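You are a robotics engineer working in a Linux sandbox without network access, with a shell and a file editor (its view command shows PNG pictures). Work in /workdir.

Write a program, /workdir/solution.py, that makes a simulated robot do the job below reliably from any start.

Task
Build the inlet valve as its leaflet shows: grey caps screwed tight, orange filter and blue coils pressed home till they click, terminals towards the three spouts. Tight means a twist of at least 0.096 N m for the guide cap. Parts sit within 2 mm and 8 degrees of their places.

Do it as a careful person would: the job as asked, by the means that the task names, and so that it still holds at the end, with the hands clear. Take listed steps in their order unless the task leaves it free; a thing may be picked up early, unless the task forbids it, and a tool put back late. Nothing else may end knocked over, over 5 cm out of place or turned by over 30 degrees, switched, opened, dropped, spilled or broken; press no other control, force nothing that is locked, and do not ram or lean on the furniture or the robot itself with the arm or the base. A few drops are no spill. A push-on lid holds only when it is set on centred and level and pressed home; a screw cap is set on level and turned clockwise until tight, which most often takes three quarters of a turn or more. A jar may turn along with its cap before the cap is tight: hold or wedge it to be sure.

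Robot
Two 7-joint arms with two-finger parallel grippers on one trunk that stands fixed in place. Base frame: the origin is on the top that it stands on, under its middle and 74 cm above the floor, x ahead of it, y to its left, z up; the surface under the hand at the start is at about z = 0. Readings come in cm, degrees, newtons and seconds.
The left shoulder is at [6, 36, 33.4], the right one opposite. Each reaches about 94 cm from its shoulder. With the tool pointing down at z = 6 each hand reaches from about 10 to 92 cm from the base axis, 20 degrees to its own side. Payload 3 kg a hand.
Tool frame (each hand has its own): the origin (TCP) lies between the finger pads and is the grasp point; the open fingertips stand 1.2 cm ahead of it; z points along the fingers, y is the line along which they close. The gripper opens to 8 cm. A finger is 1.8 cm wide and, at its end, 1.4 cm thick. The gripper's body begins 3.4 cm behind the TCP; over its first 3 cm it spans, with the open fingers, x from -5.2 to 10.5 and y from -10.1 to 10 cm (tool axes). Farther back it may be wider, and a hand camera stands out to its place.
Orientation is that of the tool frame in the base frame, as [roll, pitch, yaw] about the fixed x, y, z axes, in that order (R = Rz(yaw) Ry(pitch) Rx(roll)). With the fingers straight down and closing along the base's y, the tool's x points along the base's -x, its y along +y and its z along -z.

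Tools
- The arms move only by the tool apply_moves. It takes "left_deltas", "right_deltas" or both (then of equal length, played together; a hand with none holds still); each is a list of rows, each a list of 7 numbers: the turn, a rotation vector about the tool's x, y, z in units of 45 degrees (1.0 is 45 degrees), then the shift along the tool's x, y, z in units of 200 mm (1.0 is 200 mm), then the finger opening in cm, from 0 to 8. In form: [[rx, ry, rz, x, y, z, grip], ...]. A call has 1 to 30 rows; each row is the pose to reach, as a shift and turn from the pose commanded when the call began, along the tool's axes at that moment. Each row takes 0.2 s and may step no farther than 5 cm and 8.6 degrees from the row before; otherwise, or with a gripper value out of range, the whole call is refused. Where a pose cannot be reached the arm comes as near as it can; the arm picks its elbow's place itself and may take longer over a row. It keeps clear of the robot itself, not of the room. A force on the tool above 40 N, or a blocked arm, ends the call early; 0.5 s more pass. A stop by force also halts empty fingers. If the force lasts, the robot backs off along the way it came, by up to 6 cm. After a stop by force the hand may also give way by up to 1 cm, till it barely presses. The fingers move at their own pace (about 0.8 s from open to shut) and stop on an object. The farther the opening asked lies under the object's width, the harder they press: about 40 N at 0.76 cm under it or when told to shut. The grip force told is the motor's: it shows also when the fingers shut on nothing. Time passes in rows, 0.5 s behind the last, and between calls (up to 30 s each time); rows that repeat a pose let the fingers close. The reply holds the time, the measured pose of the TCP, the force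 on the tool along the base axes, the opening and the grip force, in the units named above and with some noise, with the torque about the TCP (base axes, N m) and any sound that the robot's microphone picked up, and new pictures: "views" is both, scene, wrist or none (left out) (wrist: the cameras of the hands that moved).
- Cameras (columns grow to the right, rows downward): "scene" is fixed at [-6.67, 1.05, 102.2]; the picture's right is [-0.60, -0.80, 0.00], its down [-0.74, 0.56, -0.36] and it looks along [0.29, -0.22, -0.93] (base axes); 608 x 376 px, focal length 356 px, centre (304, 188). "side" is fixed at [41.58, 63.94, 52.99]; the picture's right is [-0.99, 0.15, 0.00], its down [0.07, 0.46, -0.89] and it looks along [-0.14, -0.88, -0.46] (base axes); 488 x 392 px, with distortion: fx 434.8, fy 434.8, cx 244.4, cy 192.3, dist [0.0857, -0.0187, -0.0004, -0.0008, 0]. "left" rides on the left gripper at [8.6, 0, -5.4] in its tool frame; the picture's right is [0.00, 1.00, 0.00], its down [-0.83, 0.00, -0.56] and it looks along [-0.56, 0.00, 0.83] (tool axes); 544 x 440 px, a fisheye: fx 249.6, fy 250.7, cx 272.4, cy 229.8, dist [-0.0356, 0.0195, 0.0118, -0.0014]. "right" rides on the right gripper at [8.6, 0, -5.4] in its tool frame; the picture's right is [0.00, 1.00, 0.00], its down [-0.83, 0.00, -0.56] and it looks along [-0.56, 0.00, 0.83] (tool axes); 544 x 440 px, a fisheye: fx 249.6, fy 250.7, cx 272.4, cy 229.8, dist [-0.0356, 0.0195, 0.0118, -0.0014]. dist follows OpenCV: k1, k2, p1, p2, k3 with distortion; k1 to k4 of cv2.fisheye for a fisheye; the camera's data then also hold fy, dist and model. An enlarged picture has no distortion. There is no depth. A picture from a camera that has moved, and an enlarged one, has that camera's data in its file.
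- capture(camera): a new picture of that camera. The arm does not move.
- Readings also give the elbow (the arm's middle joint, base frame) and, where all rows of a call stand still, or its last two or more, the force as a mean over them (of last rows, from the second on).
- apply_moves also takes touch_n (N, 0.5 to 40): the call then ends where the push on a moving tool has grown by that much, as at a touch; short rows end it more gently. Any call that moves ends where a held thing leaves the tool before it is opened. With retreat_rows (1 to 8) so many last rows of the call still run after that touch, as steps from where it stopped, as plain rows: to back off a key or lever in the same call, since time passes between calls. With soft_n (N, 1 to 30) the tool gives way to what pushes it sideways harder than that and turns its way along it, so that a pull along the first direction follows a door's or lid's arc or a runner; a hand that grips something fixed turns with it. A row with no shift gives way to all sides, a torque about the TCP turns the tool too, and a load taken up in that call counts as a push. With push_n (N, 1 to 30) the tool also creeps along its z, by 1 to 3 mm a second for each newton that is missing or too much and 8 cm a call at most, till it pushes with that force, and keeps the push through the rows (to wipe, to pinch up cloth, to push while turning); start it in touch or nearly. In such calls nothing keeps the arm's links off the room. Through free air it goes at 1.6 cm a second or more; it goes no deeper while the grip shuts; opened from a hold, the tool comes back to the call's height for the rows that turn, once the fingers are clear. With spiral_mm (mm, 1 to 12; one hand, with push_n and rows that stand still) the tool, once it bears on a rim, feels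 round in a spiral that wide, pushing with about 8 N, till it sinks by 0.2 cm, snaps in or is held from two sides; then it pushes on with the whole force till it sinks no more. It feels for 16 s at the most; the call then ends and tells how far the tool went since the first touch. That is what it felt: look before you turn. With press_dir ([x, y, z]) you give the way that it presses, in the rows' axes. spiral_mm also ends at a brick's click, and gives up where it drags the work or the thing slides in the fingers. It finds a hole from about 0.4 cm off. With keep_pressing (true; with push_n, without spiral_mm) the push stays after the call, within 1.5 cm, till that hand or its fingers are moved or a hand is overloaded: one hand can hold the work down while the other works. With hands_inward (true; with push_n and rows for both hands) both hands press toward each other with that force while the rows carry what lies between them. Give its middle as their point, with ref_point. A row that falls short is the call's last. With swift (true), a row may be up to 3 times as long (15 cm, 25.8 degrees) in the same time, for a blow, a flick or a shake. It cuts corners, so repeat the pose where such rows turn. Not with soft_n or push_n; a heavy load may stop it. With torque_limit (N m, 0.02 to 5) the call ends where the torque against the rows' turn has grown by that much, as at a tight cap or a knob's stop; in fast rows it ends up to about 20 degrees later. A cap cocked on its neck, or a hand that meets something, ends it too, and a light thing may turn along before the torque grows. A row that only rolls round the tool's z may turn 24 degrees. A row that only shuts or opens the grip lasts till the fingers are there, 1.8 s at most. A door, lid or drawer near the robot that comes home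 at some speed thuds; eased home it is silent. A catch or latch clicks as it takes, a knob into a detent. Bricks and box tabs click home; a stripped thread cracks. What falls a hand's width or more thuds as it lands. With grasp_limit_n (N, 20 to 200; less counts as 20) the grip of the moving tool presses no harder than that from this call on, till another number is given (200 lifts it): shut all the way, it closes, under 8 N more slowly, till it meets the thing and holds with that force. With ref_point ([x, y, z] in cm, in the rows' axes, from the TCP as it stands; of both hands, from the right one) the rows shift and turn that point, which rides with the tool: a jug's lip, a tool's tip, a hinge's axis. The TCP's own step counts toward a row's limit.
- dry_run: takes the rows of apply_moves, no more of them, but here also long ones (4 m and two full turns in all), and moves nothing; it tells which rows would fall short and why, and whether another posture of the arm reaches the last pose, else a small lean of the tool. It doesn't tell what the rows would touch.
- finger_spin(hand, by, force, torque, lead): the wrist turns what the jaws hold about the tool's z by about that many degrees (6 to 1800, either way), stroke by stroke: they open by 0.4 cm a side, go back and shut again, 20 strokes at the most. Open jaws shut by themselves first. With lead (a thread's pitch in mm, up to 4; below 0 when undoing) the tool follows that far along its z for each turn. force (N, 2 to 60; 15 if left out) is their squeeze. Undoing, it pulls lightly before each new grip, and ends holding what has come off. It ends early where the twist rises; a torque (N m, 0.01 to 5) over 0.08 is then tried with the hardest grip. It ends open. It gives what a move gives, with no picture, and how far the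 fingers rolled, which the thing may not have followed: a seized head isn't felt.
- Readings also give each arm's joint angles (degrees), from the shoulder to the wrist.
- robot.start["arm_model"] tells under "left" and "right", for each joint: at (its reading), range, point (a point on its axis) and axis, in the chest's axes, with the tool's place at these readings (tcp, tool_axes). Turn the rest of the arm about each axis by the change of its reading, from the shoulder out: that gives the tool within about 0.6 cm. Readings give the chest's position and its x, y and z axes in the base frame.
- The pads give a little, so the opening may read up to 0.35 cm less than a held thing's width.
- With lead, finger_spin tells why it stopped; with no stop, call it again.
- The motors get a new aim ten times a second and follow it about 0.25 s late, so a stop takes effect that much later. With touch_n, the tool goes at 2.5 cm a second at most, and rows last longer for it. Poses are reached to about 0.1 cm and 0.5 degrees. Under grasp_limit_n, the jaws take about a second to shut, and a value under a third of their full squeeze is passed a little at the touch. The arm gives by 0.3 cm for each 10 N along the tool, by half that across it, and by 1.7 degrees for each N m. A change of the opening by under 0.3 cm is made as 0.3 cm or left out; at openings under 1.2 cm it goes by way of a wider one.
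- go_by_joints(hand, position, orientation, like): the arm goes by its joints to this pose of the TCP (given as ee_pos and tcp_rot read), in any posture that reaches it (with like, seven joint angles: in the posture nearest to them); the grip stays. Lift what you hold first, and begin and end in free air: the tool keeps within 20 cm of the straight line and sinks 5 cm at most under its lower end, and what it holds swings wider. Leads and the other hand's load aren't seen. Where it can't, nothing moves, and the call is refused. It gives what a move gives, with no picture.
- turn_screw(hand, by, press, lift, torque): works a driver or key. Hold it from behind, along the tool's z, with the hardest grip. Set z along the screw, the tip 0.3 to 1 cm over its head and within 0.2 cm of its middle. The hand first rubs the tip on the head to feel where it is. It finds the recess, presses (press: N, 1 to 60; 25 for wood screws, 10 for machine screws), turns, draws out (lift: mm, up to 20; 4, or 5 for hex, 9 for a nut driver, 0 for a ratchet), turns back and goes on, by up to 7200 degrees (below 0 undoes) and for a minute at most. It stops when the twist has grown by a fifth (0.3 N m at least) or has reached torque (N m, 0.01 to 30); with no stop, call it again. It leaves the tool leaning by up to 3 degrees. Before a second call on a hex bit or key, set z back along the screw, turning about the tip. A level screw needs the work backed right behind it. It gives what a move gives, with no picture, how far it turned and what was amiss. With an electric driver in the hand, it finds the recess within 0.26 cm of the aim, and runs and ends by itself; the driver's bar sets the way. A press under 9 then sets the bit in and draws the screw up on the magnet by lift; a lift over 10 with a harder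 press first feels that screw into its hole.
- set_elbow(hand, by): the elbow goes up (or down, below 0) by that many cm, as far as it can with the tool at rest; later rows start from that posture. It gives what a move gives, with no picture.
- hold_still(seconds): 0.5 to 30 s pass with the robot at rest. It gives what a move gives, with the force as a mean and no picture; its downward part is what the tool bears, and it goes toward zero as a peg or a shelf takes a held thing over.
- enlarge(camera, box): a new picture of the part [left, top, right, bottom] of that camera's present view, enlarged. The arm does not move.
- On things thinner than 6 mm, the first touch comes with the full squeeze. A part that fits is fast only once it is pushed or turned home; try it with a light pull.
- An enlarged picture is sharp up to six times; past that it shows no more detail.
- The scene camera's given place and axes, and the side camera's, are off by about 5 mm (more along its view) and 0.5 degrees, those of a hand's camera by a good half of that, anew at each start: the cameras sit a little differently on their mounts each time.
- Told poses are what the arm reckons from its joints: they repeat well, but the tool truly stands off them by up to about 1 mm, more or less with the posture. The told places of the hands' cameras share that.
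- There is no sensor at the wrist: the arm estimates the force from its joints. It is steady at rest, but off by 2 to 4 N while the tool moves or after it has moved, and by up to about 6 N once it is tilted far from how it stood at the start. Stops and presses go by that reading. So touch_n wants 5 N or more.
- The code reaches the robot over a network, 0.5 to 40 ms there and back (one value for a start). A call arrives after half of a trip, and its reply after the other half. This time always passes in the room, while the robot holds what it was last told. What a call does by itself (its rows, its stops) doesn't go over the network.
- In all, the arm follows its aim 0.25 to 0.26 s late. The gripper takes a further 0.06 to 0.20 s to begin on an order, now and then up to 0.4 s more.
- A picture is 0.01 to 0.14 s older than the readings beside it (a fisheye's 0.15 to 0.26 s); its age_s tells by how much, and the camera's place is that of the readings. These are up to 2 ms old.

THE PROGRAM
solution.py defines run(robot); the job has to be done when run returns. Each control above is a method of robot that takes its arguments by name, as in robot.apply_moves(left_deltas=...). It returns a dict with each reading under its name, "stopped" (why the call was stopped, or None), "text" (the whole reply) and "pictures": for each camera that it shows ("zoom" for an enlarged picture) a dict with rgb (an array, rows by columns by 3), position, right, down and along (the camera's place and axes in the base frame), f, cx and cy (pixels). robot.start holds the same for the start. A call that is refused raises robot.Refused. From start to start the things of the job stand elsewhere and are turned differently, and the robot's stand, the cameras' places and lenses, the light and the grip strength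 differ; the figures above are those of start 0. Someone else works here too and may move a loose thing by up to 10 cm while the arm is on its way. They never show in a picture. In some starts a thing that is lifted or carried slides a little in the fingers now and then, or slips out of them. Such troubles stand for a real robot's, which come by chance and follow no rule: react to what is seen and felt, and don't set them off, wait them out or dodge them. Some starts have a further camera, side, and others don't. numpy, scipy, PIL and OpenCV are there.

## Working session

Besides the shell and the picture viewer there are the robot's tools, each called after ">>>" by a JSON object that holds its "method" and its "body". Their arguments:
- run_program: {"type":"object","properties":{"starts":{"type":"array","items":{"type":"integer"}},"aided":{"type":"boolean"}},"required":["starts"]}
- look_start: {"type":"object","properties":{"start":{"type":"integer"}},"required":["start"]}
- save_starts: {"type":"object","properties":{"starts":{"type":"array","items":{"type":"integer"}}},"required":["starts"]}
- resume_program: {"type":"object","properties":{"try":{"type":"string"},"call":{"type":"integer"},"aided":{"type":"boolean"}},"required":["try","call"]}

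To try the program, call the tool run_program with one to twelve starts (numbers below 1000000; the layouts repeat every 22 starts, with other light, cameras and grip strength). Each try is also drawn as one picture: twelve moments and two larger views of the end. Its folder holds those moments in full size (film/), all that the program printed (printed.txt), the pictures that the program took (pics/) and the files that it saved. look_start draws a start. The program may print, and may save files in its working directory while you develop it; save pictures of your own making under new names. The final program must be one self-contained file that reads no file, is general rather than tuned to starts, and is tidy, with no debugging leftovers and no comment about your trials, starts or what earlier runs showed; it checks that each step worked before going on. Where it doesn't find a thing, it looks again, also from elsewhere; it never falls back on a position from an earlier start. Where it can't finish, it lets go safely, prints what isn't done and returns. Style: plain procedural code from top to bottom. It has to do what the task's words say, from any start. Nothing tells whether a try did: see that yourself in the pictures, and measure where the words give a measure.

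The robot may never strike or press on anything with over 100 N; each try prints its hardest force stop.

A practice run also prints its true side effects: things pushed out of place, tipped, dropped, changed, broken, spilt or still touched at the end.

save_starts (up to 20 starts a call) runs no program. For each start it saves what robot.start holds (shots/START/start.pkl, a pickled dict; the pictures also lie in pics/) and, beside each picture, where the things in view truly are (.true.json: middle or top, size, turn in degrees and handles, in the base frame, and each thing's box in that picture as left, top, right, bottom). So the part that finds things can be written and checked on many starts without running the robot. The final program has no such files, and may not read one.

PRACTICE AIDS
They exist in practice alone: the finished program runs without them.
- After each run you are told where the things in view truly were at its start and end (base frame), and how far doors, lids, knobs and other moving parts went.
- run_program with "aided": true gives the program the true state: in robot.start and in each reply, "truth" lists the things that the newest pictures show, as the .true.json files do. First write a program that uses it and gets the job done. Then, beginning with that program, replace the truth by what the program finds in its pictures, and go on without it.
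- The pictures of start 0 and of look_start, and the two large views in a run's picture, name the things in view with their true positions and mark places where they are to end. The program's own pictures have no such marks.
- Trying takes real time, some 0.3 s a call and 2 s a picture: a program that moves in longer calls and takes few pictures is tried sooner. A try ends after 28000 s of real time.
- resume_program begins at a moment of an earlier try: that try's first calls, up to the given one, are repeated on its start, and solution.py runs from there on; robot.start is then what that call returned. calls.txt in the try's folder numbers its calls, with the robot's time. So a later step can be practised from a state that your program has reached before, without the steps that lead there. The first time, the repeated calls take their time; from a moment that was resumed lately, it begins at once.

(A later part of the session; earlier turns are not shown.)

```bash
cd /workdir; cat src/f_plan.py src/e_survey.py
```

```text
# ---------------------------------------------------------------- where the parts belong

# For each kind, in the leaflet's order: the height of its foot when it is home, how far above that it begins
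# to enter and how far above it it comes to rest, the push in N that snaps it in, and how it may be turned.
ANY_YAW = range(0, 360, 15)
FITS = {"filter": dict(foot=3.1, entry=1.4, rest=0.7, push=20, yaws=(90, 270)),
        "diaphragm": dict(foot=3.15, entry=0.45, rest=0, push=0, yaws=ANY_YAW),
        "plunger": dict(foot=3.6, entry=0.85, rest=0, push=0, yaws=ANY_YAW),
        "cap": dict(foot=2.9, entry=2.7, rest=0.3, push=0, yaws=ANY_YAW),
        "coil": dict(foot=4.7, entry=2.85, rest=0.5, push=30, yaws=(180,))}
PLACES = [("filter", INLET, 0.0)] + [(kind, 0.0, y) for kind in list(FITS)[1:] for y in sorted(SEATS, key=abs)]


def home_of(place, yaw=None):
    kind, x, y = place
    yaw = FITS[kind]["yaws"][0] if yaw is None else yaw
    return all_of("valve")[0]["pose"] @ pose((x, y, FITS[kind]["foot"])) @ turn(Z, yaw)


def part_at(place):
    return next((thing for thing in things if thing.get("place") == place), None)


def loose(kind):
    return [thing for thing in all_of(kind) if "place" not in thing]


def next_place():
    return next((place for place in PLACES if not part_at(place)), None)


def when_due(kind, planner, *arguments):
    """Makes a plan with the valve as it will stand when the turn of a kind of part has come."""
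    count, due = len(things), list(FITS)[:list(FITS).index(kind) + 1]
    if kind != next_place()[0]:
        things.extend([dict(kind=place[0], pose=home_of(place)) for place in PLACES if place[0] in due and not part_at(place)])
    plan = planner(*arguments)
    del things[count:]
    return plan


# ---------------------------------------------------------------- choosing how to take a part and where to put it

# A hold: its place on the part, the line along which the fingers close (None for any), the width between
# them, how far it lies ahead of the TCP, how far it extends to the sides, how far askew the fingers may
# come, and a handicap. With a handicap under 1 the part can be fitted. The cap's last hold pinches the
# edge of its skirt as it lies.
HOLDS = {"filter": [((0, 0, 2.45), Y, 0.4, 0.5, 0.5, 0, 0), ((0, 0, 2.45), X, 1.5, 0.5, 0, 0, 0.9),
                    ((0, 0, 1.4), None, 2.4, 0.5, 0, 0, 1)],
         "diaphragm": [((0, 0, 1.0), None, 1.2, 0.9, 0, 0, 0), ((0, 0, 0.15), None, 2.4, 0.6, 0, 0, 2)],
         "plunger": [((0, 0, 2.1), None, 0.7, 0.5, 0.5, 45, 0)],
         "cap": [((0, 0, 3.25), None, 1.15, 0.5, 0.8, 45, 0), ((0, 0, 0.6), None, 3.58, 0.6, 0.3, 0, 2),
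                 ((-1.5, 0, 0.6), Z, 1.2, 0.9, 0.5, 30, 2)],
         "coil": [((0, 0, 1.9), Y, 3.24, 0.6, 0.8, 15, 0), ((0.25, 0, 2.2), X, 3.3, 0.97, 0.8, 15, 3)]}
STEADY_TILT = {"filter": 22, "diaphragm": 45, "plunger": 8, "cap": 47, "coil": 25}  # from which it rights itself
LYING_TILT = {"filter": 79, "diaphragm": 121, "plunger": 90, "cap": 110.5, "coil": 90}
LYING_COST = 10  # of a part that has to be taken once more to stand it up
PICK_LEANS = (0, 10, -10, 20, -20, 30, -30, -40, -50)
STRETCHED = list(product((0, 10, 15, 20, 25, 30, 35, -20, -40, -50),
                         ((0, 0), (1, 0), (-1, 0), (1, 0.65), (-1, -0.65)), ((0, 0), (1, 0), (-1, 0), (0, 20), (0, -20))))
FLAT = ("filter", "coil")
PUT_LEANS = range(-65, 40, 5)
STROKE = 90  # by how much the wrist turns a cap at a time
RELEASE = 0.6  # by how much the fingers open to let go
fitting_costs = {}  # for each place and hold, what it costs the building hand to get there


def lowest_point(frame, opening):
    return (hand_model(round(opening, 1))[1] @ frame[2, :3]).min() + frame[2, 3]


def turn_onto(first, second):
    """The least turn that takes one direction to another."""
    return turn(unit(np.cross(first, second)), angle_between(first, second))


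def line_of(part, hold, yaw):
    """The line across a hold along which fingers close that have their camera about towards yaw."""
    across, axes, wanted = HOLDS[part["kind"]][hold][1], part["pose"][:3, :3], pointing_down(yaw)[:3, 1]
    if across is None and abs(axes[2, 2]) > 0.9:
        return wanted
    line = unit(np.cross(axes[:, 2], Z)) if across is None else axes @ across
    return line if dot(line, wanted) > 0 else -line


def grasp_of(part, hold, yaw, skew=0, lean=0, edge=(0, 0), side=(0, 0)):
    """How the fingers would close on one of a part's holds, clear of the bench; None if they can't.

    Fingers that come askew or rolled turn the part into line as they close. With an edge they take the hold
    near its end and with the edge of the pads. With a side they open wide and draw it in, or come rolled.
    """
    spot, _, width, depth, extent, _, handicap = HOLDS[part["kind"]][hold]
    line = line_of(part, hold, yaw)
    ahead = unit(np.cross(Z, line))
    centre = pose(carry(part["pose"], spot) + edge[0] * extent * ahead * (part["kind"] in FLAT or tilt_of(part) > 45))
    goal = centre @ pointing_down(heading(ahead) + skew, lean) @ turn(X, side[1]) @ pose((edge[1], 0, -depth))
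    span = width + angle_between(line, goal[:3, 1]) / 22
    aside = side[0] * (6.9 - span) / 2
    back = max(0, 0.2 - lowest_point(goal, span + 1)) / -goal[2, 2]
    if depth + back > 1.15 or abs(line[2]) > 0.4:
        return None
    gripped = centre @ turn_onto(line, goal[:3, 1]) @ inv(centre) @ part["pose"]
    return dict(part=part, kind=part["kind"], hold=hold, manner=(yaw, skew, lean, edge, side), width=width,
                goal=goal @ pose((0, aside, -back)), inside=inv(goal @ pose(-back * Z)) @ gripped,
                span=span + 2 * abs(aside), fits=handicap < 1 and lean == skew == 0 and tilt_of(part) < 15,
                cost=handicap + abs(lean) / 20 + span - width + abs(skew) / 12 + norm(edge) * 2 + abs(aside) + abs(side[1]) / 8)


def grasps(part, stretched=False):
    """The ways to take a part; the stretched ones are for a part in a corner."""
    for hold, (_, across, _, _, _, most_skew, _) in enumerate(HOLDS[part["kind"]]):
        yaw = heading(np.cross(Z, line_of(part, hold, 0)))
        skews = range(-40, 41, 10) if stretched else range(-most_skew, most_skew + 1, 15)
        turns = product((yaw, yaw + 180), skews)
        if across is None and abs(part["pose"][2, 2]) > 0.9:
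            turns = product(range(0, 360, 10 if stretched else 15), [0])
        for (yaw, skew), manner in product(turns, STRETCHED if stretched else [(lean,) for lean in PICK_LEANS]):
            grasp = grasp_of(part, hold, yaw, skew, *manner)
            if grasp and hand_gap(grasp["goal"], grasp["span"] + 0.6, []) > 0.1:
                yield grasp


def add_room(act):
    """Chooses how wide to open for a grasp, and tells the cost of a tight way in."""
    kind, goal, others = act["kind"], act["goal"], [thing for thing in things if thing is not act["part"]]
    gripped = dict(kind=kind, pose=goal @ act["inside"])
    if gap_between(*hand_model(round(act["width"] + 0.3, 1)), goal, gripped) < 0.05 or (act["span"] > act["width"] + 0.2 and any(
            gap_between(SHAPES[kind], HULLS[kind], gripped["pose"], thing) < 0 for thing in others)):
        return np.inf
    least = np.inf
    for slack in (0.8, 0.5, 0.3):
        opening = act["span"] + 2 * slack
        gap = min(hand_gap(goal, opening, others), gap_between(*hand_model(round(opening, 1)), goal, act["part"]) + 0.05)
        cost = 8 * max(0, 0.6 - min(gap, slack)) if gap > 0.1 else np.inf
        if cost < least:
            least, act["opening"] = cost, opening
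        if gap > slack - 0.3 or gap < -0.6:
            break
    return least


def plan_fitting(hand, grip, place, obstacles):
    """The act that takes a part, held so, to its place."""
    def add_gap(act):
        gap = hand_gap(act["goal"], grip["width"] + RELEASE, obstacles)
        return 2 * max(0, 0.5 - gap) if gap > 0.05 else np.inf

    homes = [home_of(place, yaw) for yaw in FITS[place[0]]["yaws"]]
    return cheapest([dict(cost=0, hand=hand, home=home, goal=home @ inv(grip["inside"]), target=home[:3, 3],
                          after=[home @ turn(Z, -STROKE) @ inv(grip["inside"])] * (place[0] == "cap"))
                     for home in homes], add_gap, add_sighting)


def plan_direct(parts, place):
    """The best grasp of one of these parts with which the building hand can fit it at once."""
    def add_fitting(act):
        key = place, act["hold"], len(FITS[act["kind"]]["yaws"]) == 1 and act["inside"][0, 0] > 0
        if key not in fitting_costs:
            fitting = plan_fitting(act["hand"], act, place, all_of("valve"))
            fitting_costs[key] = fitting["cost"] / 2 if fitting else np.inf
        return fitting_costs[key]

    return cheapest([dict(grasp, hand=usable[0]) for part in parts for grasp in grasps(part) if grasp["fits"]],
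                    add_fitting, add_room, add_descent)


def put_downs(grip):
    """The best ways to stand a part up that is held so, or else to lay it down: cost and tool pose."""
    kind, choices = grip["kind"], []
    for lean in PUT_LEANS:
        frame = resting(kind, pose(axes=(pointing_down(0, lean) @ grip["inside"])[:3, :3]), (0, 0))
        tilt, goal = angle_between(frame[:3, 2], Z), frame @ inv(grip["inside"])
        if lowest_point(goal, grip["width"]) > 0.15:
            lying = LYING_COST + abs(tilt - LYING_TILT[kind]) / 10
            choices.append((abs(lean) / 40 + (tilt / 10 if tilt <= STEADY_TILT[kind] else lying), goal))
    return sorted(choices, key=lambda choice: choice[0])[:4]


def plan_fetch(parts, standing=False, stretched=False):
    """The best grasp, by either hand, with which to set one of these parts out anew, standing if that is asked."""
    def add_put_down(act):
        cost = min((cost for cost, _ in put_downs(act)), default=np.inf)
        return cost if cost < LYING_COST else np.inf if standing else cost + LYING_COST * act["part"].get("moves", 0)

    return cheapest([dict(grasp, hand=hand, fits=False, cost=grasp["cost"] + (hand != usable[0]))
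                     for part in parts for grasp in grasps(part, stretched) for hand in usable],
                    add_put_down, add_room, add_descent)


def free_spots():
    """Places on the bare bench, each with its cost, the roomiest near the valve first."""
    grid = map_grid(2)
    room = np.minimum(ndimage.distance_transform_edt(bench["bare"])[::2, ::2] + 4, free_space(grid + 4 * Z))
    for solids, frame in [(SHAPES["stand"], np.eye(4))] + [(SHAPES[thing["kind"]], thing["pose"]) for thing in things]:
        room = np.minimum(room, distances(solids, carry(inv(frame), grid + 0.5 * Z)).min(-1))
    cost = np.maximum(0, 10 - room) ** 2 / 10 + norm(grid - middle(all_of("valve")[0]), axis=-1) / 15
    cost[(room < 3.5) | ~ndimage.binary_erosion(bench["bare"], iterations=2)[::2, ::2]] = np.inf
    while np.isfinite(cost.min()):
        best = np.unravel_index(cost.argmin(), cost.shape)
        yield cost[best], tuple(grid[best])
        cost[norm(grid - grid[best], axis=-1) < 3] = np.inf


@lru_cache(maxsize=None)
def ease_at(hand, spot):
    """What it costs a hand to come straight down to a spot of the bench."""
    act = cheapest([dict(cost=0, hand=hand, goal=pose(spot + 2 * Z) @ pointing_down(yaw)) for yaw in range(0, 360, 90)],
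                   add_descent)
    return act["cost"] if act else np.inf


def settled(kind, frame):
    """The part as it will rest when it is let go in this pose and tips about its lowest point."""
    axis, hull = frame[:3, 2], carry(frame, HULLS[kind])
    pivot = pose(hull[hull[:, 2] < hull[:, 2].min() + 0.05].mean(0))
    attitude = turn_onto(axis, Z) @ pose(axes=frame[:3, :3])
    if angle_between(axis, Z) > STEADY_TILT[kind]:
        attitude = turn(Z, heading(axis)) @ turn(Y, LYING_TILT[kind])
    tipped = pivot @ turn_onto(axis, attitude[:3, 2]) @ inv(pivot) @ frame
    return dict(kind=kind, pose=resting(kind, attitude, carry(tipped, MIDDLES[kind])), floor=0.0)


def plan_put_down():
    """The act that sets the held part down where it can be taken well for its next step."""
    hand, kind, known = held["hand"], held["kind"], {}
    place = next(place for place in PLACES if place[0] == kind and not part_at(place))

    def add_ease(act):
        return min(ease_at(usable[0], act["spot"]), 20) / 2 + min(ease_at(hand, act["spot"]), 12) / 2

    def add_gap(act):
        gap = hand_gap(act["goal"], min(8, held["width"] + 2), things)
        return 2 * max(0, 1.5 - gap) if gap > 0.1 else np.inf

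    def add_prospect(act):
        part = settled(kind, act["goal"] @ held["inside"])
        upright = tilt_of(part) < 1
        key = act["spot"], upright, not (upright and FITS[kind]["yaws"] is ANY_YAW) and act["yaw"]
        if key not in known:
            known[key] = when_due(kind, plan_direct, [part], place) if upright else when_due(kind, plan_fetch, [part], True)
        return known[key]["cost"] / 3 if known[key] else np.inf

    leans = put_downs(held)
    acts = [dict(cost=cost + more, hand=hand, goal=pose(spot) @ turn(Z, yaw) @ goal, spot=spot, yaw=yaw)
            for cost, spot in islice(free_spots(), 80) for more, goal in leans for yaw in range(0, 360, 30)]
    return cheapest(acts, add_ease, add_gap, add_descent, add_prospect) or cheapest(acts, add_gap, add_descent)


def choose_builder():
    """Puts first the hand that gets at all of the valve most easily."""
    def hardest(hand):
        acts = [cheapest([dict(cost=0, hand=hand, target=home_of(place)[:3, 3],
                               goal=pose(home_of(place)[:3, 3] + 2.5 * Z) @ pointing_down(yaw))
                          for yaw in range(0, 360, 90)], add_sighting) for place in PLACES[:4]]
        return max(act["cost"] if act else np.inf for act in acts)

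    costs = {hand: hardest(hand) for hand in usable}
    if not np.isfinite(list(costs.values())).any():
        raise Trouble("neither hand can work at the valve")
    usable.sort(key=costs.get)


# ---------------------------------------------------------------- taking stock of the bench

COUNTS = {"valve": 1, "rack": 1, "coil": 3, "filter": 1, "cap": 3, "diaphragm": 3, "plunger": 3}
CLUES = {"valve": LIGHT, "rack": WOOD, "coil": BLUE, "filter": ORANGE, "cap": GREY, "diaphragm": GREY, "plunger": PLAIN}
RACK_HOLES = ((-4.2, 0, 0.3), (0, 0, 0.3), (4.2, 0, 0.3))
GOOD_MATCH = 0.6
ON_BENCH = (0.5, 0.5, 0.01, 0.1, 0.1, 8)
POSTS = ((34, 10), (29, -14), (34, -38), (29, -62))
OTHER_POSTS = ((24, -50), (40, -26), (24, -2), (38, 22))
OUTLOOKS = ((54, -48, 0), (54, -18, 0), (54, 12, 0), (34, 30, 90))  # x, y and yaw of a tool that looks back aslant


def all_of(kind):
    return [thing for thing in things if thing["kind"] == kind]


def forget(thing):
    things[:] = [known for known in things if known is not thing]


def map_grid(step, height=0.0):
    xs, ys = (np.arange(0, count, step) for count in MAP_CELLS[:2])
    return MAP_CORNER + np.stack(np.meshgrid(xs, ys, [height], indexing="ij"), -1)[:, :, 0]


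def likely_places(view, kind):
    """The places where a picture shows a blob of the thing's colour and size with some bench around it."""
    grid, size = map_grid(0.4, HALVES[kind].min()), RADII[kind] / 0.4
    places = pixels(view, grid)
    clue, top = (sample(colour_map(view, colour), places) for colour in (CLUES[kind], BENCH))
    blob = cv2.GaussianBlur(clue, (0, 0), size / 4) - cv2.GaussianBlur(clue, (0, 0), size)
    peaks = (blob == ndimage.maximum_filter(blob, int(size) + 1)) & (blob > 0.2)
    return grid[peaks & (cv2.GaussianBlur(top, (0, 0), 1.3 * size) > 0.15)]


def find(kind, views):
    """Adds the best matches in these pictures to the things known, as many as are missing."""
    if len(all_of(kind)) >= COUNTS[kind]:
        return
    matches = [(*search(view, kind, place, 0.5 * RADII[kind] + 0.3), view)
               for view in views for place in likely_places(view, kind)
               if not any(norm(middle(thing) - place) < HALVES[thing["kind"]].min() + 0.6 for thing in things
                          if thing["kind"] != "valve")]
    for score, frame, view in sorted(matches, key=lambda match: -match[0]):
        thing = dict(kind=kind, pose=frame, floor=0.0)
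        if score > GOOD_MATCH and len(all_of(kind)) < COUNTS[kind] and not any(
                norm(middle(thing) - middle(known)) < 1.5 for known in things):
            fit([view], thing, ON_BENCH, widths=(0.3, 0.2, 0.1))
            things.append(thing)


def clear_map():
    """Begins the map anew: whatever has not been seen is taken to be in the way."""
    bench["heights"] = np.where(distances(SHAPES["stand"], map_grid(1)).min(-1) < 6, 0, TALLEST)
    bench["bare"] = np.zeros(MAP_CELLS[:2], bool)


def draw_map(views):
    """Carves the room above the bench by the rays that reach it, and sets the walls where the bench ends."""
    grid, heights = map_grid(1), bench["heights"]
    for view in views:
        bare = cv2.morphologyEx((colour_map(view, BENCH) > 0.7).astype(np.uint8), cv2.MORPH_OPEN, np.ones((3, 3)))
        _, labels, stats, _ = cv2.connectedComponentsWithStats(bare, connectivity=4)
        bare = bare * (stats[:, cv2.CC_STAT_AREA] > 600)[labels]
        bench["bare"] |= sample(cv2.erode(bare, np.ones((3, 3))), pixels(view, grid)) > 0
        for thing in things:
            hull = cv2.convexHull(pixels(view, carry(thing["pose"], HULLS[thing["kind"]])).round().astype(np.int32))
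            cv2.fillConvexPoly(bare, hull, 1)
            cv2.polylines(bare, [hull], True, 1, 9)
        passed = cv2.erode(cv2.dilate(bare, np.ones((5, 5))), np.ones((9, 9)))
        for height in range(TALLEST):
            heights[(sample(passed, pixels(view, grid + height * Z)) > 0) & (heights > height)] = height
    bench["distance"] = ndimage.distance_transform_edt(heights[..., None] <= np.arange(MAP_CELLS[2])) - 0.5
    arms = np.vstack([balls_at(hand, posture)[0] for hand in HANDS for posture in (joints_of(hand), PARKED)])
    bench["side wall"] = grid[0, bench["bare"].sum(0) > 10, 1].min(initial=arms[:, 1].min() - 5)
    bench["far wall"] = grid[bench["bare"].sum(1) > 10, 0, 0].max(initial=arms[:, 0].max() + 8)


def look_from(frames):
    """Takes a hand to one of these poses, the earlier the better, and maps what it sees; None if it can't."""
    post = cheapest([dict(cost=number // 2, hand=hand, way=[frame])
                     for hand in usable or HANDS for number, frame in enumerate(frames)],
                    lambda act: add_way(act, [(0, act["way"])]))
    if post is None:
        return None
    try:
        travel(post["hand"], post["posture"])
    except Trouble as trouble:
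        print(trouble)
        return None
    bench["views"].append(wide_view(post["hand"]))
    draw_map(bench["views"][-1:])
    return post["hand"]


def scan(posts):
    """Looks straight down at the bench from over these places, and returns the enlarged pictures."""
    attitudes = [pointing_down(yaw, -CAMERA_SLANT) for yaw in (0, 180, 90, 270)]
    views = []
    for x, y in posts:
        if y > bench["side wall"] - 6:
            y = max(y, bench["side wall"] + 17)
            hand = look_from([pose((x, y, 42) - carry(attitude, CAMERA)) @ attitude for attitude in attitudes])
            if hand:
                views += [close_view(hand, np.array([x + ahead, y, 0.0]), 16) for ahead in (-12, 12)]
    return views


def calibrate(hand):
    """Finds how a camera sits on its hand by turning the wrist over the valve, or else over the rack."""
    options = [dict(cost=(HOVER - height) / 4 + 6 * (thing["kind"] == "rack"), hand=hand, thing=thing,
                    way=[pose(thing["pose"][:3, 3] + height * Z) @ pointing_down(yaw) @ pose(-back * X) for back in (0, 7, 0)])
               for thing in all_of("valve") + all_of("rack") for height in HOVERS for yaw in range(0, 360, 30)]
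    post = cheapest(options, lambda act: add_way(act, [(0, act["way"])]))
    if post is None:
        return False
    thing, views = post["thing"], []
    rolls = sorted((-165, -45, 75), key=lambda roll: -abs(roll - post["posture"][6]))
    for roll in rolls:
        travel(hand, np.append(post["posture"][:6], roll))
        if hand not in bench_tint:
            wide_view(hand)
        views.append(close_view(hand, middle(thing), 8.5))
    travel(hand, post["posture"])
    move(hand, post["way"][1])
    views.append(close_view(hand, middle(thing), 8.5))
    return fit(views, thing, (0.7, 0.7, 0.02, 0.1, 0.1, 2), widths=(0.7, 0.5, 0.3, 0.2, 0.12, 0.07, 0.04, 0.03),
               camera_leeways=(0.3,) * 6) > 0.4


def take_stock():
    """Finds the valve, the rack and the parts, maps what else is there, and calibrates the cameras."""
    bench["views"], views = [], []
    clear_map()
    draw_map([])
    for posts in (POSTS, OTHER_POSTS):
        if not (all_of("valve") and all_of("rack")):
            views += scan(posts)
            find("valve", bench["views"])
            find("rack", bench["views"])
    if not (all_of("valve") and all_of("rack")):
        raise Trouble("the valve or the plungers' rack is not to be seen")
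    draw_map(bench["views"])
    for x, y, yaw in OUTLOOKS:
        look_from([pose((x - back, max(y, bench["side wall"] + 15), 40)) @ pointing_down(yaw) for back in (0, 2, 4, 6, 8)])
    usable.extend([hand for hand in sorted(HANDS, key=change_cost) if calibrate(hand)])
    rack = all_of("rack")[0]
    fit([min(views, key=lambda view: norm(pixels(view, middle(rack)) - view["rgb"].shape[0] / 2))], rack, ON_BENCH,
        widths=(0.5, 0.3, 0.2, 0.1))
    things.extend(dict(kind="plunger", pose=rack["pose"] @ pose(hole), floor=hole[2]) for hole in RACK_HOLES)
    for kind in COUNTS:
        find(kind, views)
    clear_map()
    draw_map(bench["views"])


def look_for(kind):
    """Looks for the parts of a kind that are missing: around where one was last, then all over the bench."""
    for posts in ([bench.pop("last seen", middle(all_of("valve")[0]))[:2]], POSTS, OTHER_POSTS):
        if len(all_of(kind)) < COUNTS[kind]:
            views = scan(posts)
            for missing in COUNTS:
                find(missing, views)
            draw_map(bench["views"])
    if len(all_of(kind)) < COUNTS[kind]:
        raise Trouble(f"a {kind} is nowhere to be seen")
```

```bash
cd /workdir; cat src/c_camera.py src/d_vision.py dev/harness.py
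```

```text
# ---------------------------------------------------------------- cameras

def view_of(picture, hand):
    """A hand camera's picture with the pose at which the camera is told to be."""
    told = pose(picture["position"], np.column_stack([picture[axis] for axis in ("right", "down", "along")]))
    return dict(picture, hand=hand, told=told, tool=tool(hand), opening=now[hand + "_opening"])


def camera_of(view):
    return view["told"] @ mount[view["hand"]]


def pixels(view, points, camera=None):
    """Where points of the base frame show in a picture."""
    camera = camera_of(view) if camera is None else camera
    local = (points - camera[:3, 3]) @ camera[:3, :3]
    if view.get("model") == "fisheye":
        angle = np.minimum(np.arctan2(np.hypot(local[..., :1], local[..., 1:2]), local[..., 2:]), 1.5)
        flat = unit(local[..., :2]) * angle * np.polyval([*view["dist"][::-1], 1], angle ** 2)
    else:
        flat = local[..., :2] / np.maximum(local[..., 2:], 0.1)
    return flat * (view["f"], view.get("fy", view["f"])) + (view["cx"], view["cy"])


def sample(image, places):
    """The image's values at a grid of pixel places, zero outside of it."""
    if not places.size:
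        return np.zeros(places.shape[:2] + image.shape[2:])
    return cv2.remap(image, places.astype(np.float32), None, cv2.INTER_LINEAR)


def let_settle():
    """Waits till a picture shows the arm at rest."""
    if not now["settled"]:
        command("hold_still", seconds=0.5)


def wide_view(hand):
    let_settle()
    view = view_of(command("capture", camera=hand)["pictures"][hand], hand)
    if hand not in bench_tint:
        learn_bench_tint(view)
    return view


def close_view(hand, point, radius):
    """An enlarged picture of what lies within a radius of a point."""
    let_settle()
    lens = lenses[hand]
    camera = tool(hand) @ inv(lens["tool"]) @ lens["told"] @ mount[hand]
    half = lens["f"] * np.arctan(radius / norm(point - camera[:3, 3]))
    size = np.array(lens["rgb"].shape[1::-1]) - 1.0
    centre = np.clip(pixels(lens, point, camera), half, size - half)
    return view_of(command("enlarge", camera=hand, box=[*map(float, centre - half), *map(float, centre + half)])
                   ["pictures"]["zoom"], hand)


# ---------------------------------------------------------------- colours and edges

def tints(view):
    """For each pixel its brightness, how green and how warm it is, all as logarithms."""
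    red, green, blue = np.moveaxis(np.log(cv2.GaussianBlur(view["rgb"].astype(np.float32), (0, 0), 1.2) + 4), -1, 0)
    return green, green - (red + blue) / 2, (red - blue) / 2


def learn_bench_tint(view):
    """Takes the green of the bench from a wide view, with the grey gripper at its lower edge for comparison."""
    bright, green, warm = tints(view)
    rows, columns = bright.shape
    gripper = np.s_[rows - 25:rows - 5, columns // 2 - 50:columns // 2 + 50]
    chosen = (green > np.median(green[gripper]) + 0.05) & (np.abs(warm - np.median(warm[gripper])) < 0.2) & (bright > 3.4)
    bench_tint[view["hand"]] = np.median(green[chosen]), np.median(warm[chosen])


def above(values, limit, softness):
    return 0.5 + 0.5 * np.tanh((values - limit) / softness)


def colour_map(view, colour):
    """How much each pixel looks like a colour; PLAIN is anything but the bench."""
    if "colours" not in view:
        bright, green, warm = tints(view)
        warm = warm - bench_tint[view["hand"]][1]
        green = green - bench_tint[view["hand"]][0] - 0.1 * warm
        blue, reddish = above(-warm, 0.17, 0.05), above(warm, 0.26, 0.04)
        pale = (1 - blue) * (1 - reddish)
        top = pale * above(-np.abs(green - 0.02), -0.07, 0.02) * above(bright, 3.0, 0.2)
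        share = cv2.blur(top, (91, 91)) + 1e-3
        bright = bright - (cv2.blur(top * bright, (91, 91)) + 1e-3 * np.median(bright)) / share
        orange = reddish * above(-green, 0.14, 0.05)
        light = above(bright, 0.4, 0.15)
        maps = [1 - top, (pale - top) * (1 - light), (1 - top) * above(-bright, 0.35, 0.2),
                (pale - top) * above(bright, 0.15, 0.15), orange, blue, reddish - orange, top]
        view["colours"] = [(255 * layer).astype(np.uint8) for layer in maps]
    return view["colours"][colour] / np.float32(255)


def slopes(view, scale, blur):
    """The picture's gradients across and down, for brightness and tint."""
    small = cv2.resize(view["rgb"].astype(np.float32), None, fx=scale, fy=scale, interpolation=cv2.INTER_AREA)
    logs = np.log(cv2.GaussianBlur(small, (0, 0), blur) + 12)
    mean = logs.mean(-1, keepdims=True)
    mixed = mean + 2.5 * (logs - mean)
    return cv2.Sobel(mixed, -1, 1, 0, scale=1 / 8), cv2.Sobel(mixed, -1, 0, 1, scale=1 / 8)


def edge_maps(view, scale):
    """How plainly an edge passes near each pixel, for eight directions."""
    across, down = slopes(view, scale, 0.6)
    xx, xy, yy = dot(across, across), dot(across, down), dot(down, down)
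    total = xx + yy + 2 * np.median(xx + yy) + 0.04 ** 2
    maps = [np.maximum((xx - yy) * np.cos(a) + 2 * xy * np.sin(a), 0) / total for a in np.arange(8) * np.pi / 4]
    return np.stack([cv2.GaussianBlur(layer.astype(np.float32) ** 2, (0, 0), 0.7) for layer in maps])


# ---------------------------------------------------------------- what a thing looks like

def hidden(points, eye, solids):
    """Which points the solids hide from the eye."""
    ways, gone = unit(eye - points), np.full(len(points), 0.04)
    covered, open_rays = np.zeros(len(points), bool), np.arange(len(points))
    for least_step in np.linspace(0.04, 0.35, 36):
        if not len(open_rays):
            break
        gaps = distances(solids, points[open_rays] + gone[open_rays, None] * ways[open_rays]).min(-1)
        covered[open_rays] = gaps < -0.012
        gone[open_rays] += np.maximum(gaps, least_step)
        open_rays = open_rays[(gaps >= -0.012) & (gone[open_rays] < 12)]
    return covered


def outline(kind, eye, spacing):
    """The points and directions of the edges that are seen of a thing from a place in its own frame."""
    solids = SHAPES[kind][SHAPES[kind][:, 8] != ROUGH]
    rows = [edges_of(solids, spacing)]
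    for x, y, hx, hy, radius, _, foot, top, _ in solids:
        away = np.hypot(eye[0] - x, eye[1] - y)
        if 0 < radius < away:
            for a in np.arctan2(eye[1] - y, eye[0] - x) + np.array([-1, 1]) * np.arccos(radius / away):
                c, s = np.cos(a), np.sin(a)
                rows.append([(x + radius * c + hx * np.sign(c), y + radius * s + hy * np.sign(s), z, 0, 0, 1)
                             for z in spread(foot, top, spacing)])
    rows = np.vstack(rows)
    rows = rows[np.abs(dot(rows[:, 3:], unit(eye - rows[:, :3]))) < 0.93]
    rows = rows[~hidden(rows[:, :3], eye, SHAPES[kind])]
    return rows[:, :3], rows[:, 3:]


@lru_cache(maxsize=1000)
def template(kind, eye):
    """A thing as seen from a place: its outline, and points of its faces and around it with their colours."""
    eye, size = np.array(eye), RADII[kind]
    toward = unit(MIDDLES[kind] - eye)
    side = unit(np.cross(toward, (0.3, 0.5, 0.81)))
    grid = np.linspace(-1.3 * size, 1.3 * size, 22)
    plane = (MIDDLES[kind] + grid[:, None, None] * side + grid[:, None] * np.cross(toward, side)).reshape(-1, 3)
    ways = unit(plane - eye)
    points, nearest = plane - 1.3 * size * ways, np.full(len(plane), np.inf)
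    for _ in range(20):
        gaps = distances(SHAPES[kind], points)
        nearest = np.minimum(nearest, gaps.min(1))
        points = points + ways * np.clip(gaps.min(1), 0, size)[:, None]
    face, ring = nearest < 0.03, (nearest > 0.08 * size) & (nearest < 0.3 * size)
    colours = np.concatenate([SHAPES[kind][gaps.argmin(1)[face], 8] % ROUGH, np.full(ring.sum(), BENCH)])
    weights = np.concatenate([np.full(face.sum(), 0.35 / face.sum()), np.full(ring.sum(), 0.25 / ring.sum())])
    return *outline(kind, eye, 0.12 * np.sqrt(size) + 0.02 * size), np.vstack([points[face], plane[ring]]), colours, weights


def attitudes_of(*rests):
    """For each tilt about y, roll about the thing's axis, range of yaw and handicap: the attitudes."""
    return [(turn(Z, yaw) @ turn(Y, tilt) @ turn(Z, roll), handicap)
            for tilt, roll, yaws, handicap in rests for yaw in range(0, yaws, 10)]


RESTS = {"filter": attitudes_of((0, 0, 180, 0), (79, 90, 360, 0.05), (79, 0, 360, 0.05), (109, 0, 360, 0.05),
                                (127, 90, 360, 0.05)),
         "diaphragm": attitudes_of((0, 0, 1, 0), (121, 0, 360, 0.05), (180, 0, 1, 0.05)),
         "plunger": attitudes_of((0, 0, 1, 0.05), (90, 0, 360, 0.05)),
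         "cap": attitudes_of((0, 0, 1, 0), (110.5, 0, 360, 0), (95, 0, 360, 0.02)),
         "coil": attitudes_of((0, 0, 360, 0), (90, 90, 360, 0.05), (90, -90, 360, 0.05), (90, 180, 360, 0.05)),
         "rack": [(turn(Z, yaw), 0) for yaw in range(-90, 90, 5)],
         "valve": [(turn(Z, yaw), 0) for yaw in range(0, 360, 4)]}


def normals_of(view, points, ways):
    """Where edge points show in a picture, and the directions across the edge there."""
    places = pixels(view, points)
    along = unit(pixels(view, points + 0.01 * ways) - places)
    return places, np.column_stack([along[:, 1], -along[:, 0]])


def search(view, kind, place, radius, floor=0.0):
    """The score and pose of the best match for a thing that rests within a radius of a place, at a floor's height."""
    eye = camera_of(view)[:3, 3]
    place = np.array([place[0], place[1], floor + HALVES[kind].min()])
    rate = (pixels(view, place + np.array([X, Y])) - pixels(view, place)).T
    zoom = np.sqrt(abs(np.linalg.det(rate)))
    scale = min(1.0, round(16 / np.sqrt(RADII[kind]) / zoom, 1) or 0.1)
    half = int(radius * zoom * scale) + 1
    colours = [cv2.resize(colour_map(view, colour), None, fx=scale, fy=scale, interpolation=cv2.INTER_AREA)
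               for colour in range(ROUGH)]
    padded = np.pad(np.vstack([colours, edge_maps(view, scale)]), [(0, 0)] + [(2 * half + 1, 2 * half + 1)] * 2)
    windows = np.lib.stride_tricks.sliding_window_view(padded, (2 * half + 1, 2 * half + 1), axis=(1, 2))
    best = -1.0, None
    for attitude, handicap in RESTS[kind]:
        frame = resting(kind, attitude, place, floor)
        towards = unit(carry(inv(frame), eye) - MIDDLES[kind])
        seen_from = MIDDLES[kind] + unit(np.round(towards * min(7, 14 / RADII[kind]))) * 2 ** (round(2 * np.log2(norm(eye - place))) / 2)
        points, ways, faces, colours, weights = template(kind, tuple(seen_from))
        places, normals = normals_of(view, carry(frame, points), ways @ frame[:3, :3].T)
        layers = np.concatenate([8 + np.round(np.arctan2(normals[:, 1], normals[:, 0]) * 8 / np.pi) % 8,
                                 np.where((colours == BENCH) & (floor > 0), PLAIN, colours)])
        places = (np.vstack([places, pixels(view, carry(frame, faces))]) + 0.5) * scale + half + 1
        u, v = np.clip(places, 0, np.array(windows.shape[2:0:-1]) - 1).astype(int).T
        weights = np.concatenate([np.full(len(points), 0.6 / len(points)), weights]).astype(np.float32)
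        scores = np.tensordot(weights, windows[layers.astype(int), v, u], 1) - handicap
        if scores.max() > best[0]:
            shift = (np.array(np.unravel_index(scores.argmax(), scores.shape))[::-1] - half) / scale
            best = scores.max(), pose((*np.linalg.solve(rate, shift), 0)) @ frame
    return best


# ---------------------------------------------------------------- fitting a thing to its edges

def edge_offsets(view, places, normals, width):
    """How far along each normal the likeliest edge lies, and how much it is trusted."""
    offsets = np.linspace(-2.5, 2.5, 41) * width
    along = np.column_stack([-normals[:, 1], normals[:, 0]])
    probes = places[:, None] + offsets[:, None] * normals[:, None]
    found = sum(sample(view["slopes"], probes + step * along[:, None]) for step in (-2, 0, 2)) / 3
    across, down = found[..., :3], found[..., 3:]
    strength = norm(across * normals[:, None, :1] + down * normals[:, None, 1:], axis=-1)
    aslant = norm(across * along[:, None, :1] + down * along[:, None, 1:], axis=-1)
    before, here, after = strength[:, :-2], strength[:, 1:-1], strength[:, 2:]
    plain = (here > before) & (here >= after) & (here > 2 * aslant[:, 1:-1]) & (here > view["grain"])
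    appeal = plain * np.sqrt(here) * np.exp(-0.5 * (offsets[1:-1] / width) ** 2)
    chosen = np.arange(len(places)), appeal.argmax(1)
    peak = 0.5 * (before - after)[chosen] / np.minimum((before - 2 * here + after)[chosen], -1e-9)
    trust = plain[chosen] * np.minimum(1, here[chosen] / (5 * view["grain"]))
    return offsets[1:-1][chosen[1]] + np.clip(peak, -1, 1) * width / 8, trust


def seen_edges(view, thing):
    """The edges of a thing that a picture shows, with the gripper and the things around it in the way."""
    eye, kind = camera_of(view)[:3, 3], thing["kind"]
    points, ways = outline(kind, carry(inv(thing["pose"]), eye), 0.07 * np.sqrt(RADII[kind]))
    placed = carry(thing["pose"], points)
    places = pixels(view, placed)
    shown = ((places > 3) & (places < np.array(view["rgb"].shape[1::-1]) - 4)).all(1)
    covers = [(hand_solids(view["opening"])[:7], view["tool"])] + [
        (SHAPES[near["kind"]], near["pose"]) for near in things
        if near is not thing and norm(middle(near) - middle(thing)) < RADII[kind] + RADII[near["kind"]] + 2]
    for solids, frame in covers:
        shown[shown] = ~hidden(carry(inv(frame), placed[shown]), carry(inv(frame), eye), solids)
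    return points[shown], ways[shown]


def small_change(values):
    return pose(values[:3]) @ turn(values[3:], 1)


def fit(views, thing, leeways, widths=(0.2, 0.12, 0.07, 0.04, 0.03), axes=np.eye(3), camera_leeways=(0,) * 6):
    """Moves a thing's pose onto its edges in the pictures and tells what share of them is then met.

    The leeways are how far it is likely to be off in shift and turn along the given axes. With camera
    leeways the mount of the camera is fitted too.
    """
    hand, pivot = views[0]["hand"], pose(middle(thing), axes)
    local, first_mount = inv(pivot) @ thing["pose"], mount[hand]
    sizes = np.array([*leeways, *camera_leeways], float)
    steps = 0.01 * np.diag(sizes)[sizes > 0]
    values = np.zeros(len(sizes))
    views = [dict(view, slopes=np.dstack(slopes(view, 1, 1.2))) for view in views]
    views = [dict(view, grain=2 * np.median(norm(view["slopes"], axis=-1)) + 0.004) for view in views]

    def placed(trial):
        return pivot @ small_change(trial[:6]) @ local, first_mount @ small_change(trial[6:])

    for number, width in enumerate(widths):
        if number % 3 == 0:
            edges = [seen_edges(view, thing) for view in views]
        for _ in range(3):
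            trials = [placed(values + step) for step in steps]
            rates, misses, trusts = [], [], []
            for view, (points, ways) in zip(views, edges):
                zoom = view["f"] / norm(pivot[:3, 3] - view["told"][:3, 3])
                band = max(width * zoom, 1.2)
                places, normals = normals_of(view, carry(thing["pose"], points), ways @ thing["pose"][:3, :3].T)
                offsets, trust = edge_offsets(view, places, normals, band)
                rates.append(np.transpose([dot(pixels(view, carry(frame, points), view["told"] @ lens) - places, normals)
                                           for frame, lens in trials]) / (0.01 * band))
                misses.append(offsets / band)
                trusts.append(trust)
            rates, misses, trusts = map(np.concatenate, (rates, misses, trusts))
            weighted = rates.T * 0.3 * trusts / (1 + (misses / 0.7) ** 2)
            values = values + 100 * steps.T @ np.linalg.solve(weighted @ rates + np.eye(len(steps)),
                                                              weighted @ misses - values[sizes > 0] / sizes[sizes > 0])
            thing["pose"], mount[hand] = placed(values)
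    return np.sum((trusts > 0) & (np.abs(misses) < 1.3)) / (len(misses) + 5)


def best_fit(view, thing, shifts, leeways, **options):
    """The share and the pose of the best of the fits that begin with the thing shifted so; the first is favoured."""
    first, results = thing["pose"], []
    for shift in shifts:
        thing["pose"] = pose(shift) @ first
        results.append((fit([view], thing, leeways, **options), thing["pose"]))
    thing["pose"] = first
    return max(results, key=lambda result: result[0] - 0.1 * norm(result[1][:3, 3] - first[:3, 3]))


# ================================================================ dev harness
import pickle, time, re, traceback, builtins
np.set_printoptions(precision=2, suppress=True, linewidth=200)
_log = open('log.txt', 'w'); _views = []; _calls = [0]; _t0 = time.time()
_KIND = {'valve diaphragm': 'diaphragm', 'valve plunger': 'plunger', 'guide cap': 'cap', 'valve coil': 'coil', 'inlet filter': 'filter'}
def L(*a): builtins.print(*a, file=_log, flush=True)
def print(*a): L('!!', *a); builtins.print(str(a[0])[:90])
def _truth(kind, at):
    c = [t for t in now.get('truth') or [] if _KIND.get(t['name']) == kind]
    if not c: return ''
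    t = min(c, key=lambda t: norm(np.array(t['centre']) - at)); return f"TRUE {t['centre']} tilt {t['tilt']} yaw {t['yaw']}"
_command = command
def command(name, **k):
    _calls[0] += 1
    try: r = _command(name, **k)
    except Trouble as e: L(f'  #{_calls[0]} REFUSED', str(e)[:250], np.round(k.get('like', []))); raise
    h = k.get('hand') or k.get('camera') or next((h for h in HANDS if h + '_deltas' in k), None)
    if name in ('apply_moves', 'go_by_joints', 'finger_spin'):
        o = {a: b for a, b in k.items() if not a.endswith('deltas') and a not in ('hand', 'position', 'orientation', 'like')}
        extra = [l.split('; the commanded')[0].replace('the force on the tool changed by as much as was asked', 'TOUCH') for l in r['text'].split('\n') if l.strip() and not re.match(r'(left_|right_|time|chest|stops so far|about the tool|Picture|picture|left joints|right joints)', l)]
        d = f"dq {np.abs(joints_of(h) - k['like']).max():.0f}" if 'like' in k else f"n{len(k[h + '_deltas'])}" if name == 'apply_moves' else ''
        L(f"  #{_calls[0]} {r['time_s']:.0f}s {name[:2]} {h[0]} {d} {o or ''} {tool(h)[:3, 3]} q{joints_of(h).round().astype(int)} F{r[h + '_force']} op {r[h + '_opening']} {r[h + '_gripper_force']}", *[e[:330] for e in extra])
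    return r
_view_of = view_of
def view_of(p, hand):
    v = _view_of(p, hand); v['n'] = _calls[0]; return v
def _slim(v): return {k: x for k, x in v.items() if k in ('position','right','down','along','f','fy','cx','cy','dist','model','hand','told','tool','opening','n')}
_fit = fit
def fit(views, thing, leeways, **k):
    import sys; who = sys._getframe(2).f_code.co_name; p0 = thing['pose'].copy(); m0 = middle(thing)
    if who == 'best_fit': return _fit(views, thing, leeways, **k)
    rec = dict(who=who, views=[_slim(v) for v in views], kind=thing['kind'], start=p0, things=[dict(t) for t in things if t is not thing], mount=dict(mount), tint=dict(bench_tint), truth=now.get('truth'), leeways=leeways, k=k)
    s = _fit(views, thing, leeways, **k); rec.update(end=thing['pose'].copy(), share=s); _views.append(rec)
    A = k.get('axes', np.eye(3))
    L(f" fit[{len(_views) - 1}] {who} {thing['kind']} share {s:.2f} at {middle(thing)} tilt {tilt_of(thing):.1f} moved {(middle(thing) - m0) @ A} {spin_of(thing['pose'] @ inv(p0)) @ A}", _truth(thing['kind'], middle(thing)) if who != 'find' else '')
    return s
_best_fit = best_fit
def best_fit(view, thing, shifts, leeways, **k):
    import sys; who = sys._getframe(1).f_code.co_name; p0 = thing['pose'].copy(); m0 = middle(thing)
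    rec = dict(who=who, views=[_slim(view)], kind=thing['kind'], start=p0, things=[dict(t) for t in things if t is not thing], mount=dict(mount), tint=dict(bench_tint), truth=now.get('truth'), leeways=leeways, k=k, shifts=shifts)
    s, p = _best_fit(view, thing, shifts, leeways, **k); rec.update(end=p, share=s); _views.append(rec)
    A = k.get('axes', np.eye(3)); t = dict(thing, pose=p)
    L(f" fit[{len(_views) - 1}] {who} {thing['kind']} share {s:.2f} at {middle(t)} tilt {tilt_of(t):.1f} moved {(middle(t) - m0) @ A} {spin_of(p @ inv(p0)) @ A}", _truth(thing['kind'], middle(t)))
    return s, p
_search = search
def search(view, kind, place, radius, floor=0.0):
    import sys; who = sys._getframe(2).f_code.co_name
    s, f = _search(view, kind, place, radius, floor)
    if who == 'look_at': L(f" search {who[:7]} {kind} {s:.2f} {carry(f, MIDDLES[kind])} off {norm((carry(f, MIDDLES[kind]) - place)[:2]):.2f} tilt {angle_between(f[:3, 2], Z):.0f}")
    return s, f
_take = take
def take(p):
    L(f"TAKE {p['kind']} {p['hand']} at {middle(p['part'])} hold {p['hold']} {p['manner'][1]} {p['manner'][3:]} lean {np.degrees(np.arcsin(-p['goal'][2, 0])):.0f} fits {p['fits']} cost {p['cost']:.1f} open {p['opening']:.1f} way {len(p['way'])} h{p['way'][-2][2, 3]:.0f} #{_calls[0]} real {time.time() - _t0:.0f}"); _take(p)
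_plan_put_down = plan_put_down
def plan_put_down():
    a = _plan_put_down()
    if a: L(f"PUT {held['kind']} at {np.array(a['spot'])} lean {np.degrees(np.arcsin(-a['goal'][2, 0])):.0f} tilt {angle_between((a['goal'] @ held['inside'])[:3, 2], Z):.0f} cost {a['cost']:.1f} goal z {a['goal'][2, 3]:.2f} #{_calls[0]}")
    return a
_insert = insert
def insert(place): L('INSERT', place, f'#{_calls[0]}'); _insert(place)
_press_home = press_home
def press_home(hand, goal, *a):
    L(' goal', goal[:3, 3]); r = _press_home(hand, goal, *a); L(' LEFT', held['kind'], tool(hand)[:3, 3] - goal[:3, 3], r); return r
_choose_builder = choose_builder
def choose_builder():
    _choose_builder(); L('BUILDER', usable, {h: (mount[h][:3, 3], spin_of(mount[h])) for h in HANDS}, bench['side wall'], bench['far wall'], len(things), f'real {time.time() - _t0:.0f}')
    pickle.dump((things, dict({k: v for k, v in bench.items() if k not in ('views', 'distance')}, real=1, usable=usable, views=[_slim(v) for v in bench['views']], mount=mount, tint=bench_tint)), open('stock.pkl', 'wb'))
_states = {}
_STATE = ('things', 'bench', 'mount', 'bench_tint', 'asked', 'held', 'usable', 'refused', 'fitting_costs')
_next_step = next_step
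def next_step(place):
    st = {k: globals()[k] for k in _STATE}; st['bench'] = {k: v for k, v in bench.items() if k not in ('views', 'distance')}
    _states[_calls[0]] = pickle.dumps(st); L(f'STEP #{_calls[0]}'); _next_step(place)
import resource
_cpu = {}
def _timed(name):
    f = globals()[name]
    def g(*a, **k):
        t = time.process_time()
        try: return f(*a, **k)
        finally: _cpu[name] = _cpu.get(name, 0) + time.process_time() - t
    globals()[name] = g
for _n in ('take_stock', 'plan_put_down', 'plan_fetch', 'plan_direct', 'plan_fitting', 'route', 'fit', 'search', 'draw_map', 'command'): _timed(_n)
RESUME = None
_run = run
def _resume(r):
    global robot
    robot = r; folder, call = RESUME
    states, lens = pickle.load(open(f'/workdir/runs/{folder}/states.pkl', 'rb'))
    for k, v in pickle.loads(states[call]).items(): globals()[k].extend(v) if isinstance(v, list) else globals()[k].update(v)
    lenses.update(lens); now.update(r.start, settled=False); _calls[0] = call; bench['views'] = []; draw_map([])
    finish()
def run(r):
    try: _resume(r) if RESUME else _run(r)
    except Exception: L(traceback.format_exc()); builtins.print(traceback.format_exc()[-300:])
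    pickle.dump((_states, lenses), open('states.pkl', 'wb')); pickle.dump(_views, open('fits.pkl', 'wb')); L(f"END {now['time_s']:.0f}s real {time.time() - _t0:.0f} cpu {time.process_time():.0f} rss {resource.getrusage(0).ru_maxrss >> 10}", {k: round(v) for k, v in _cpu.items()})
```

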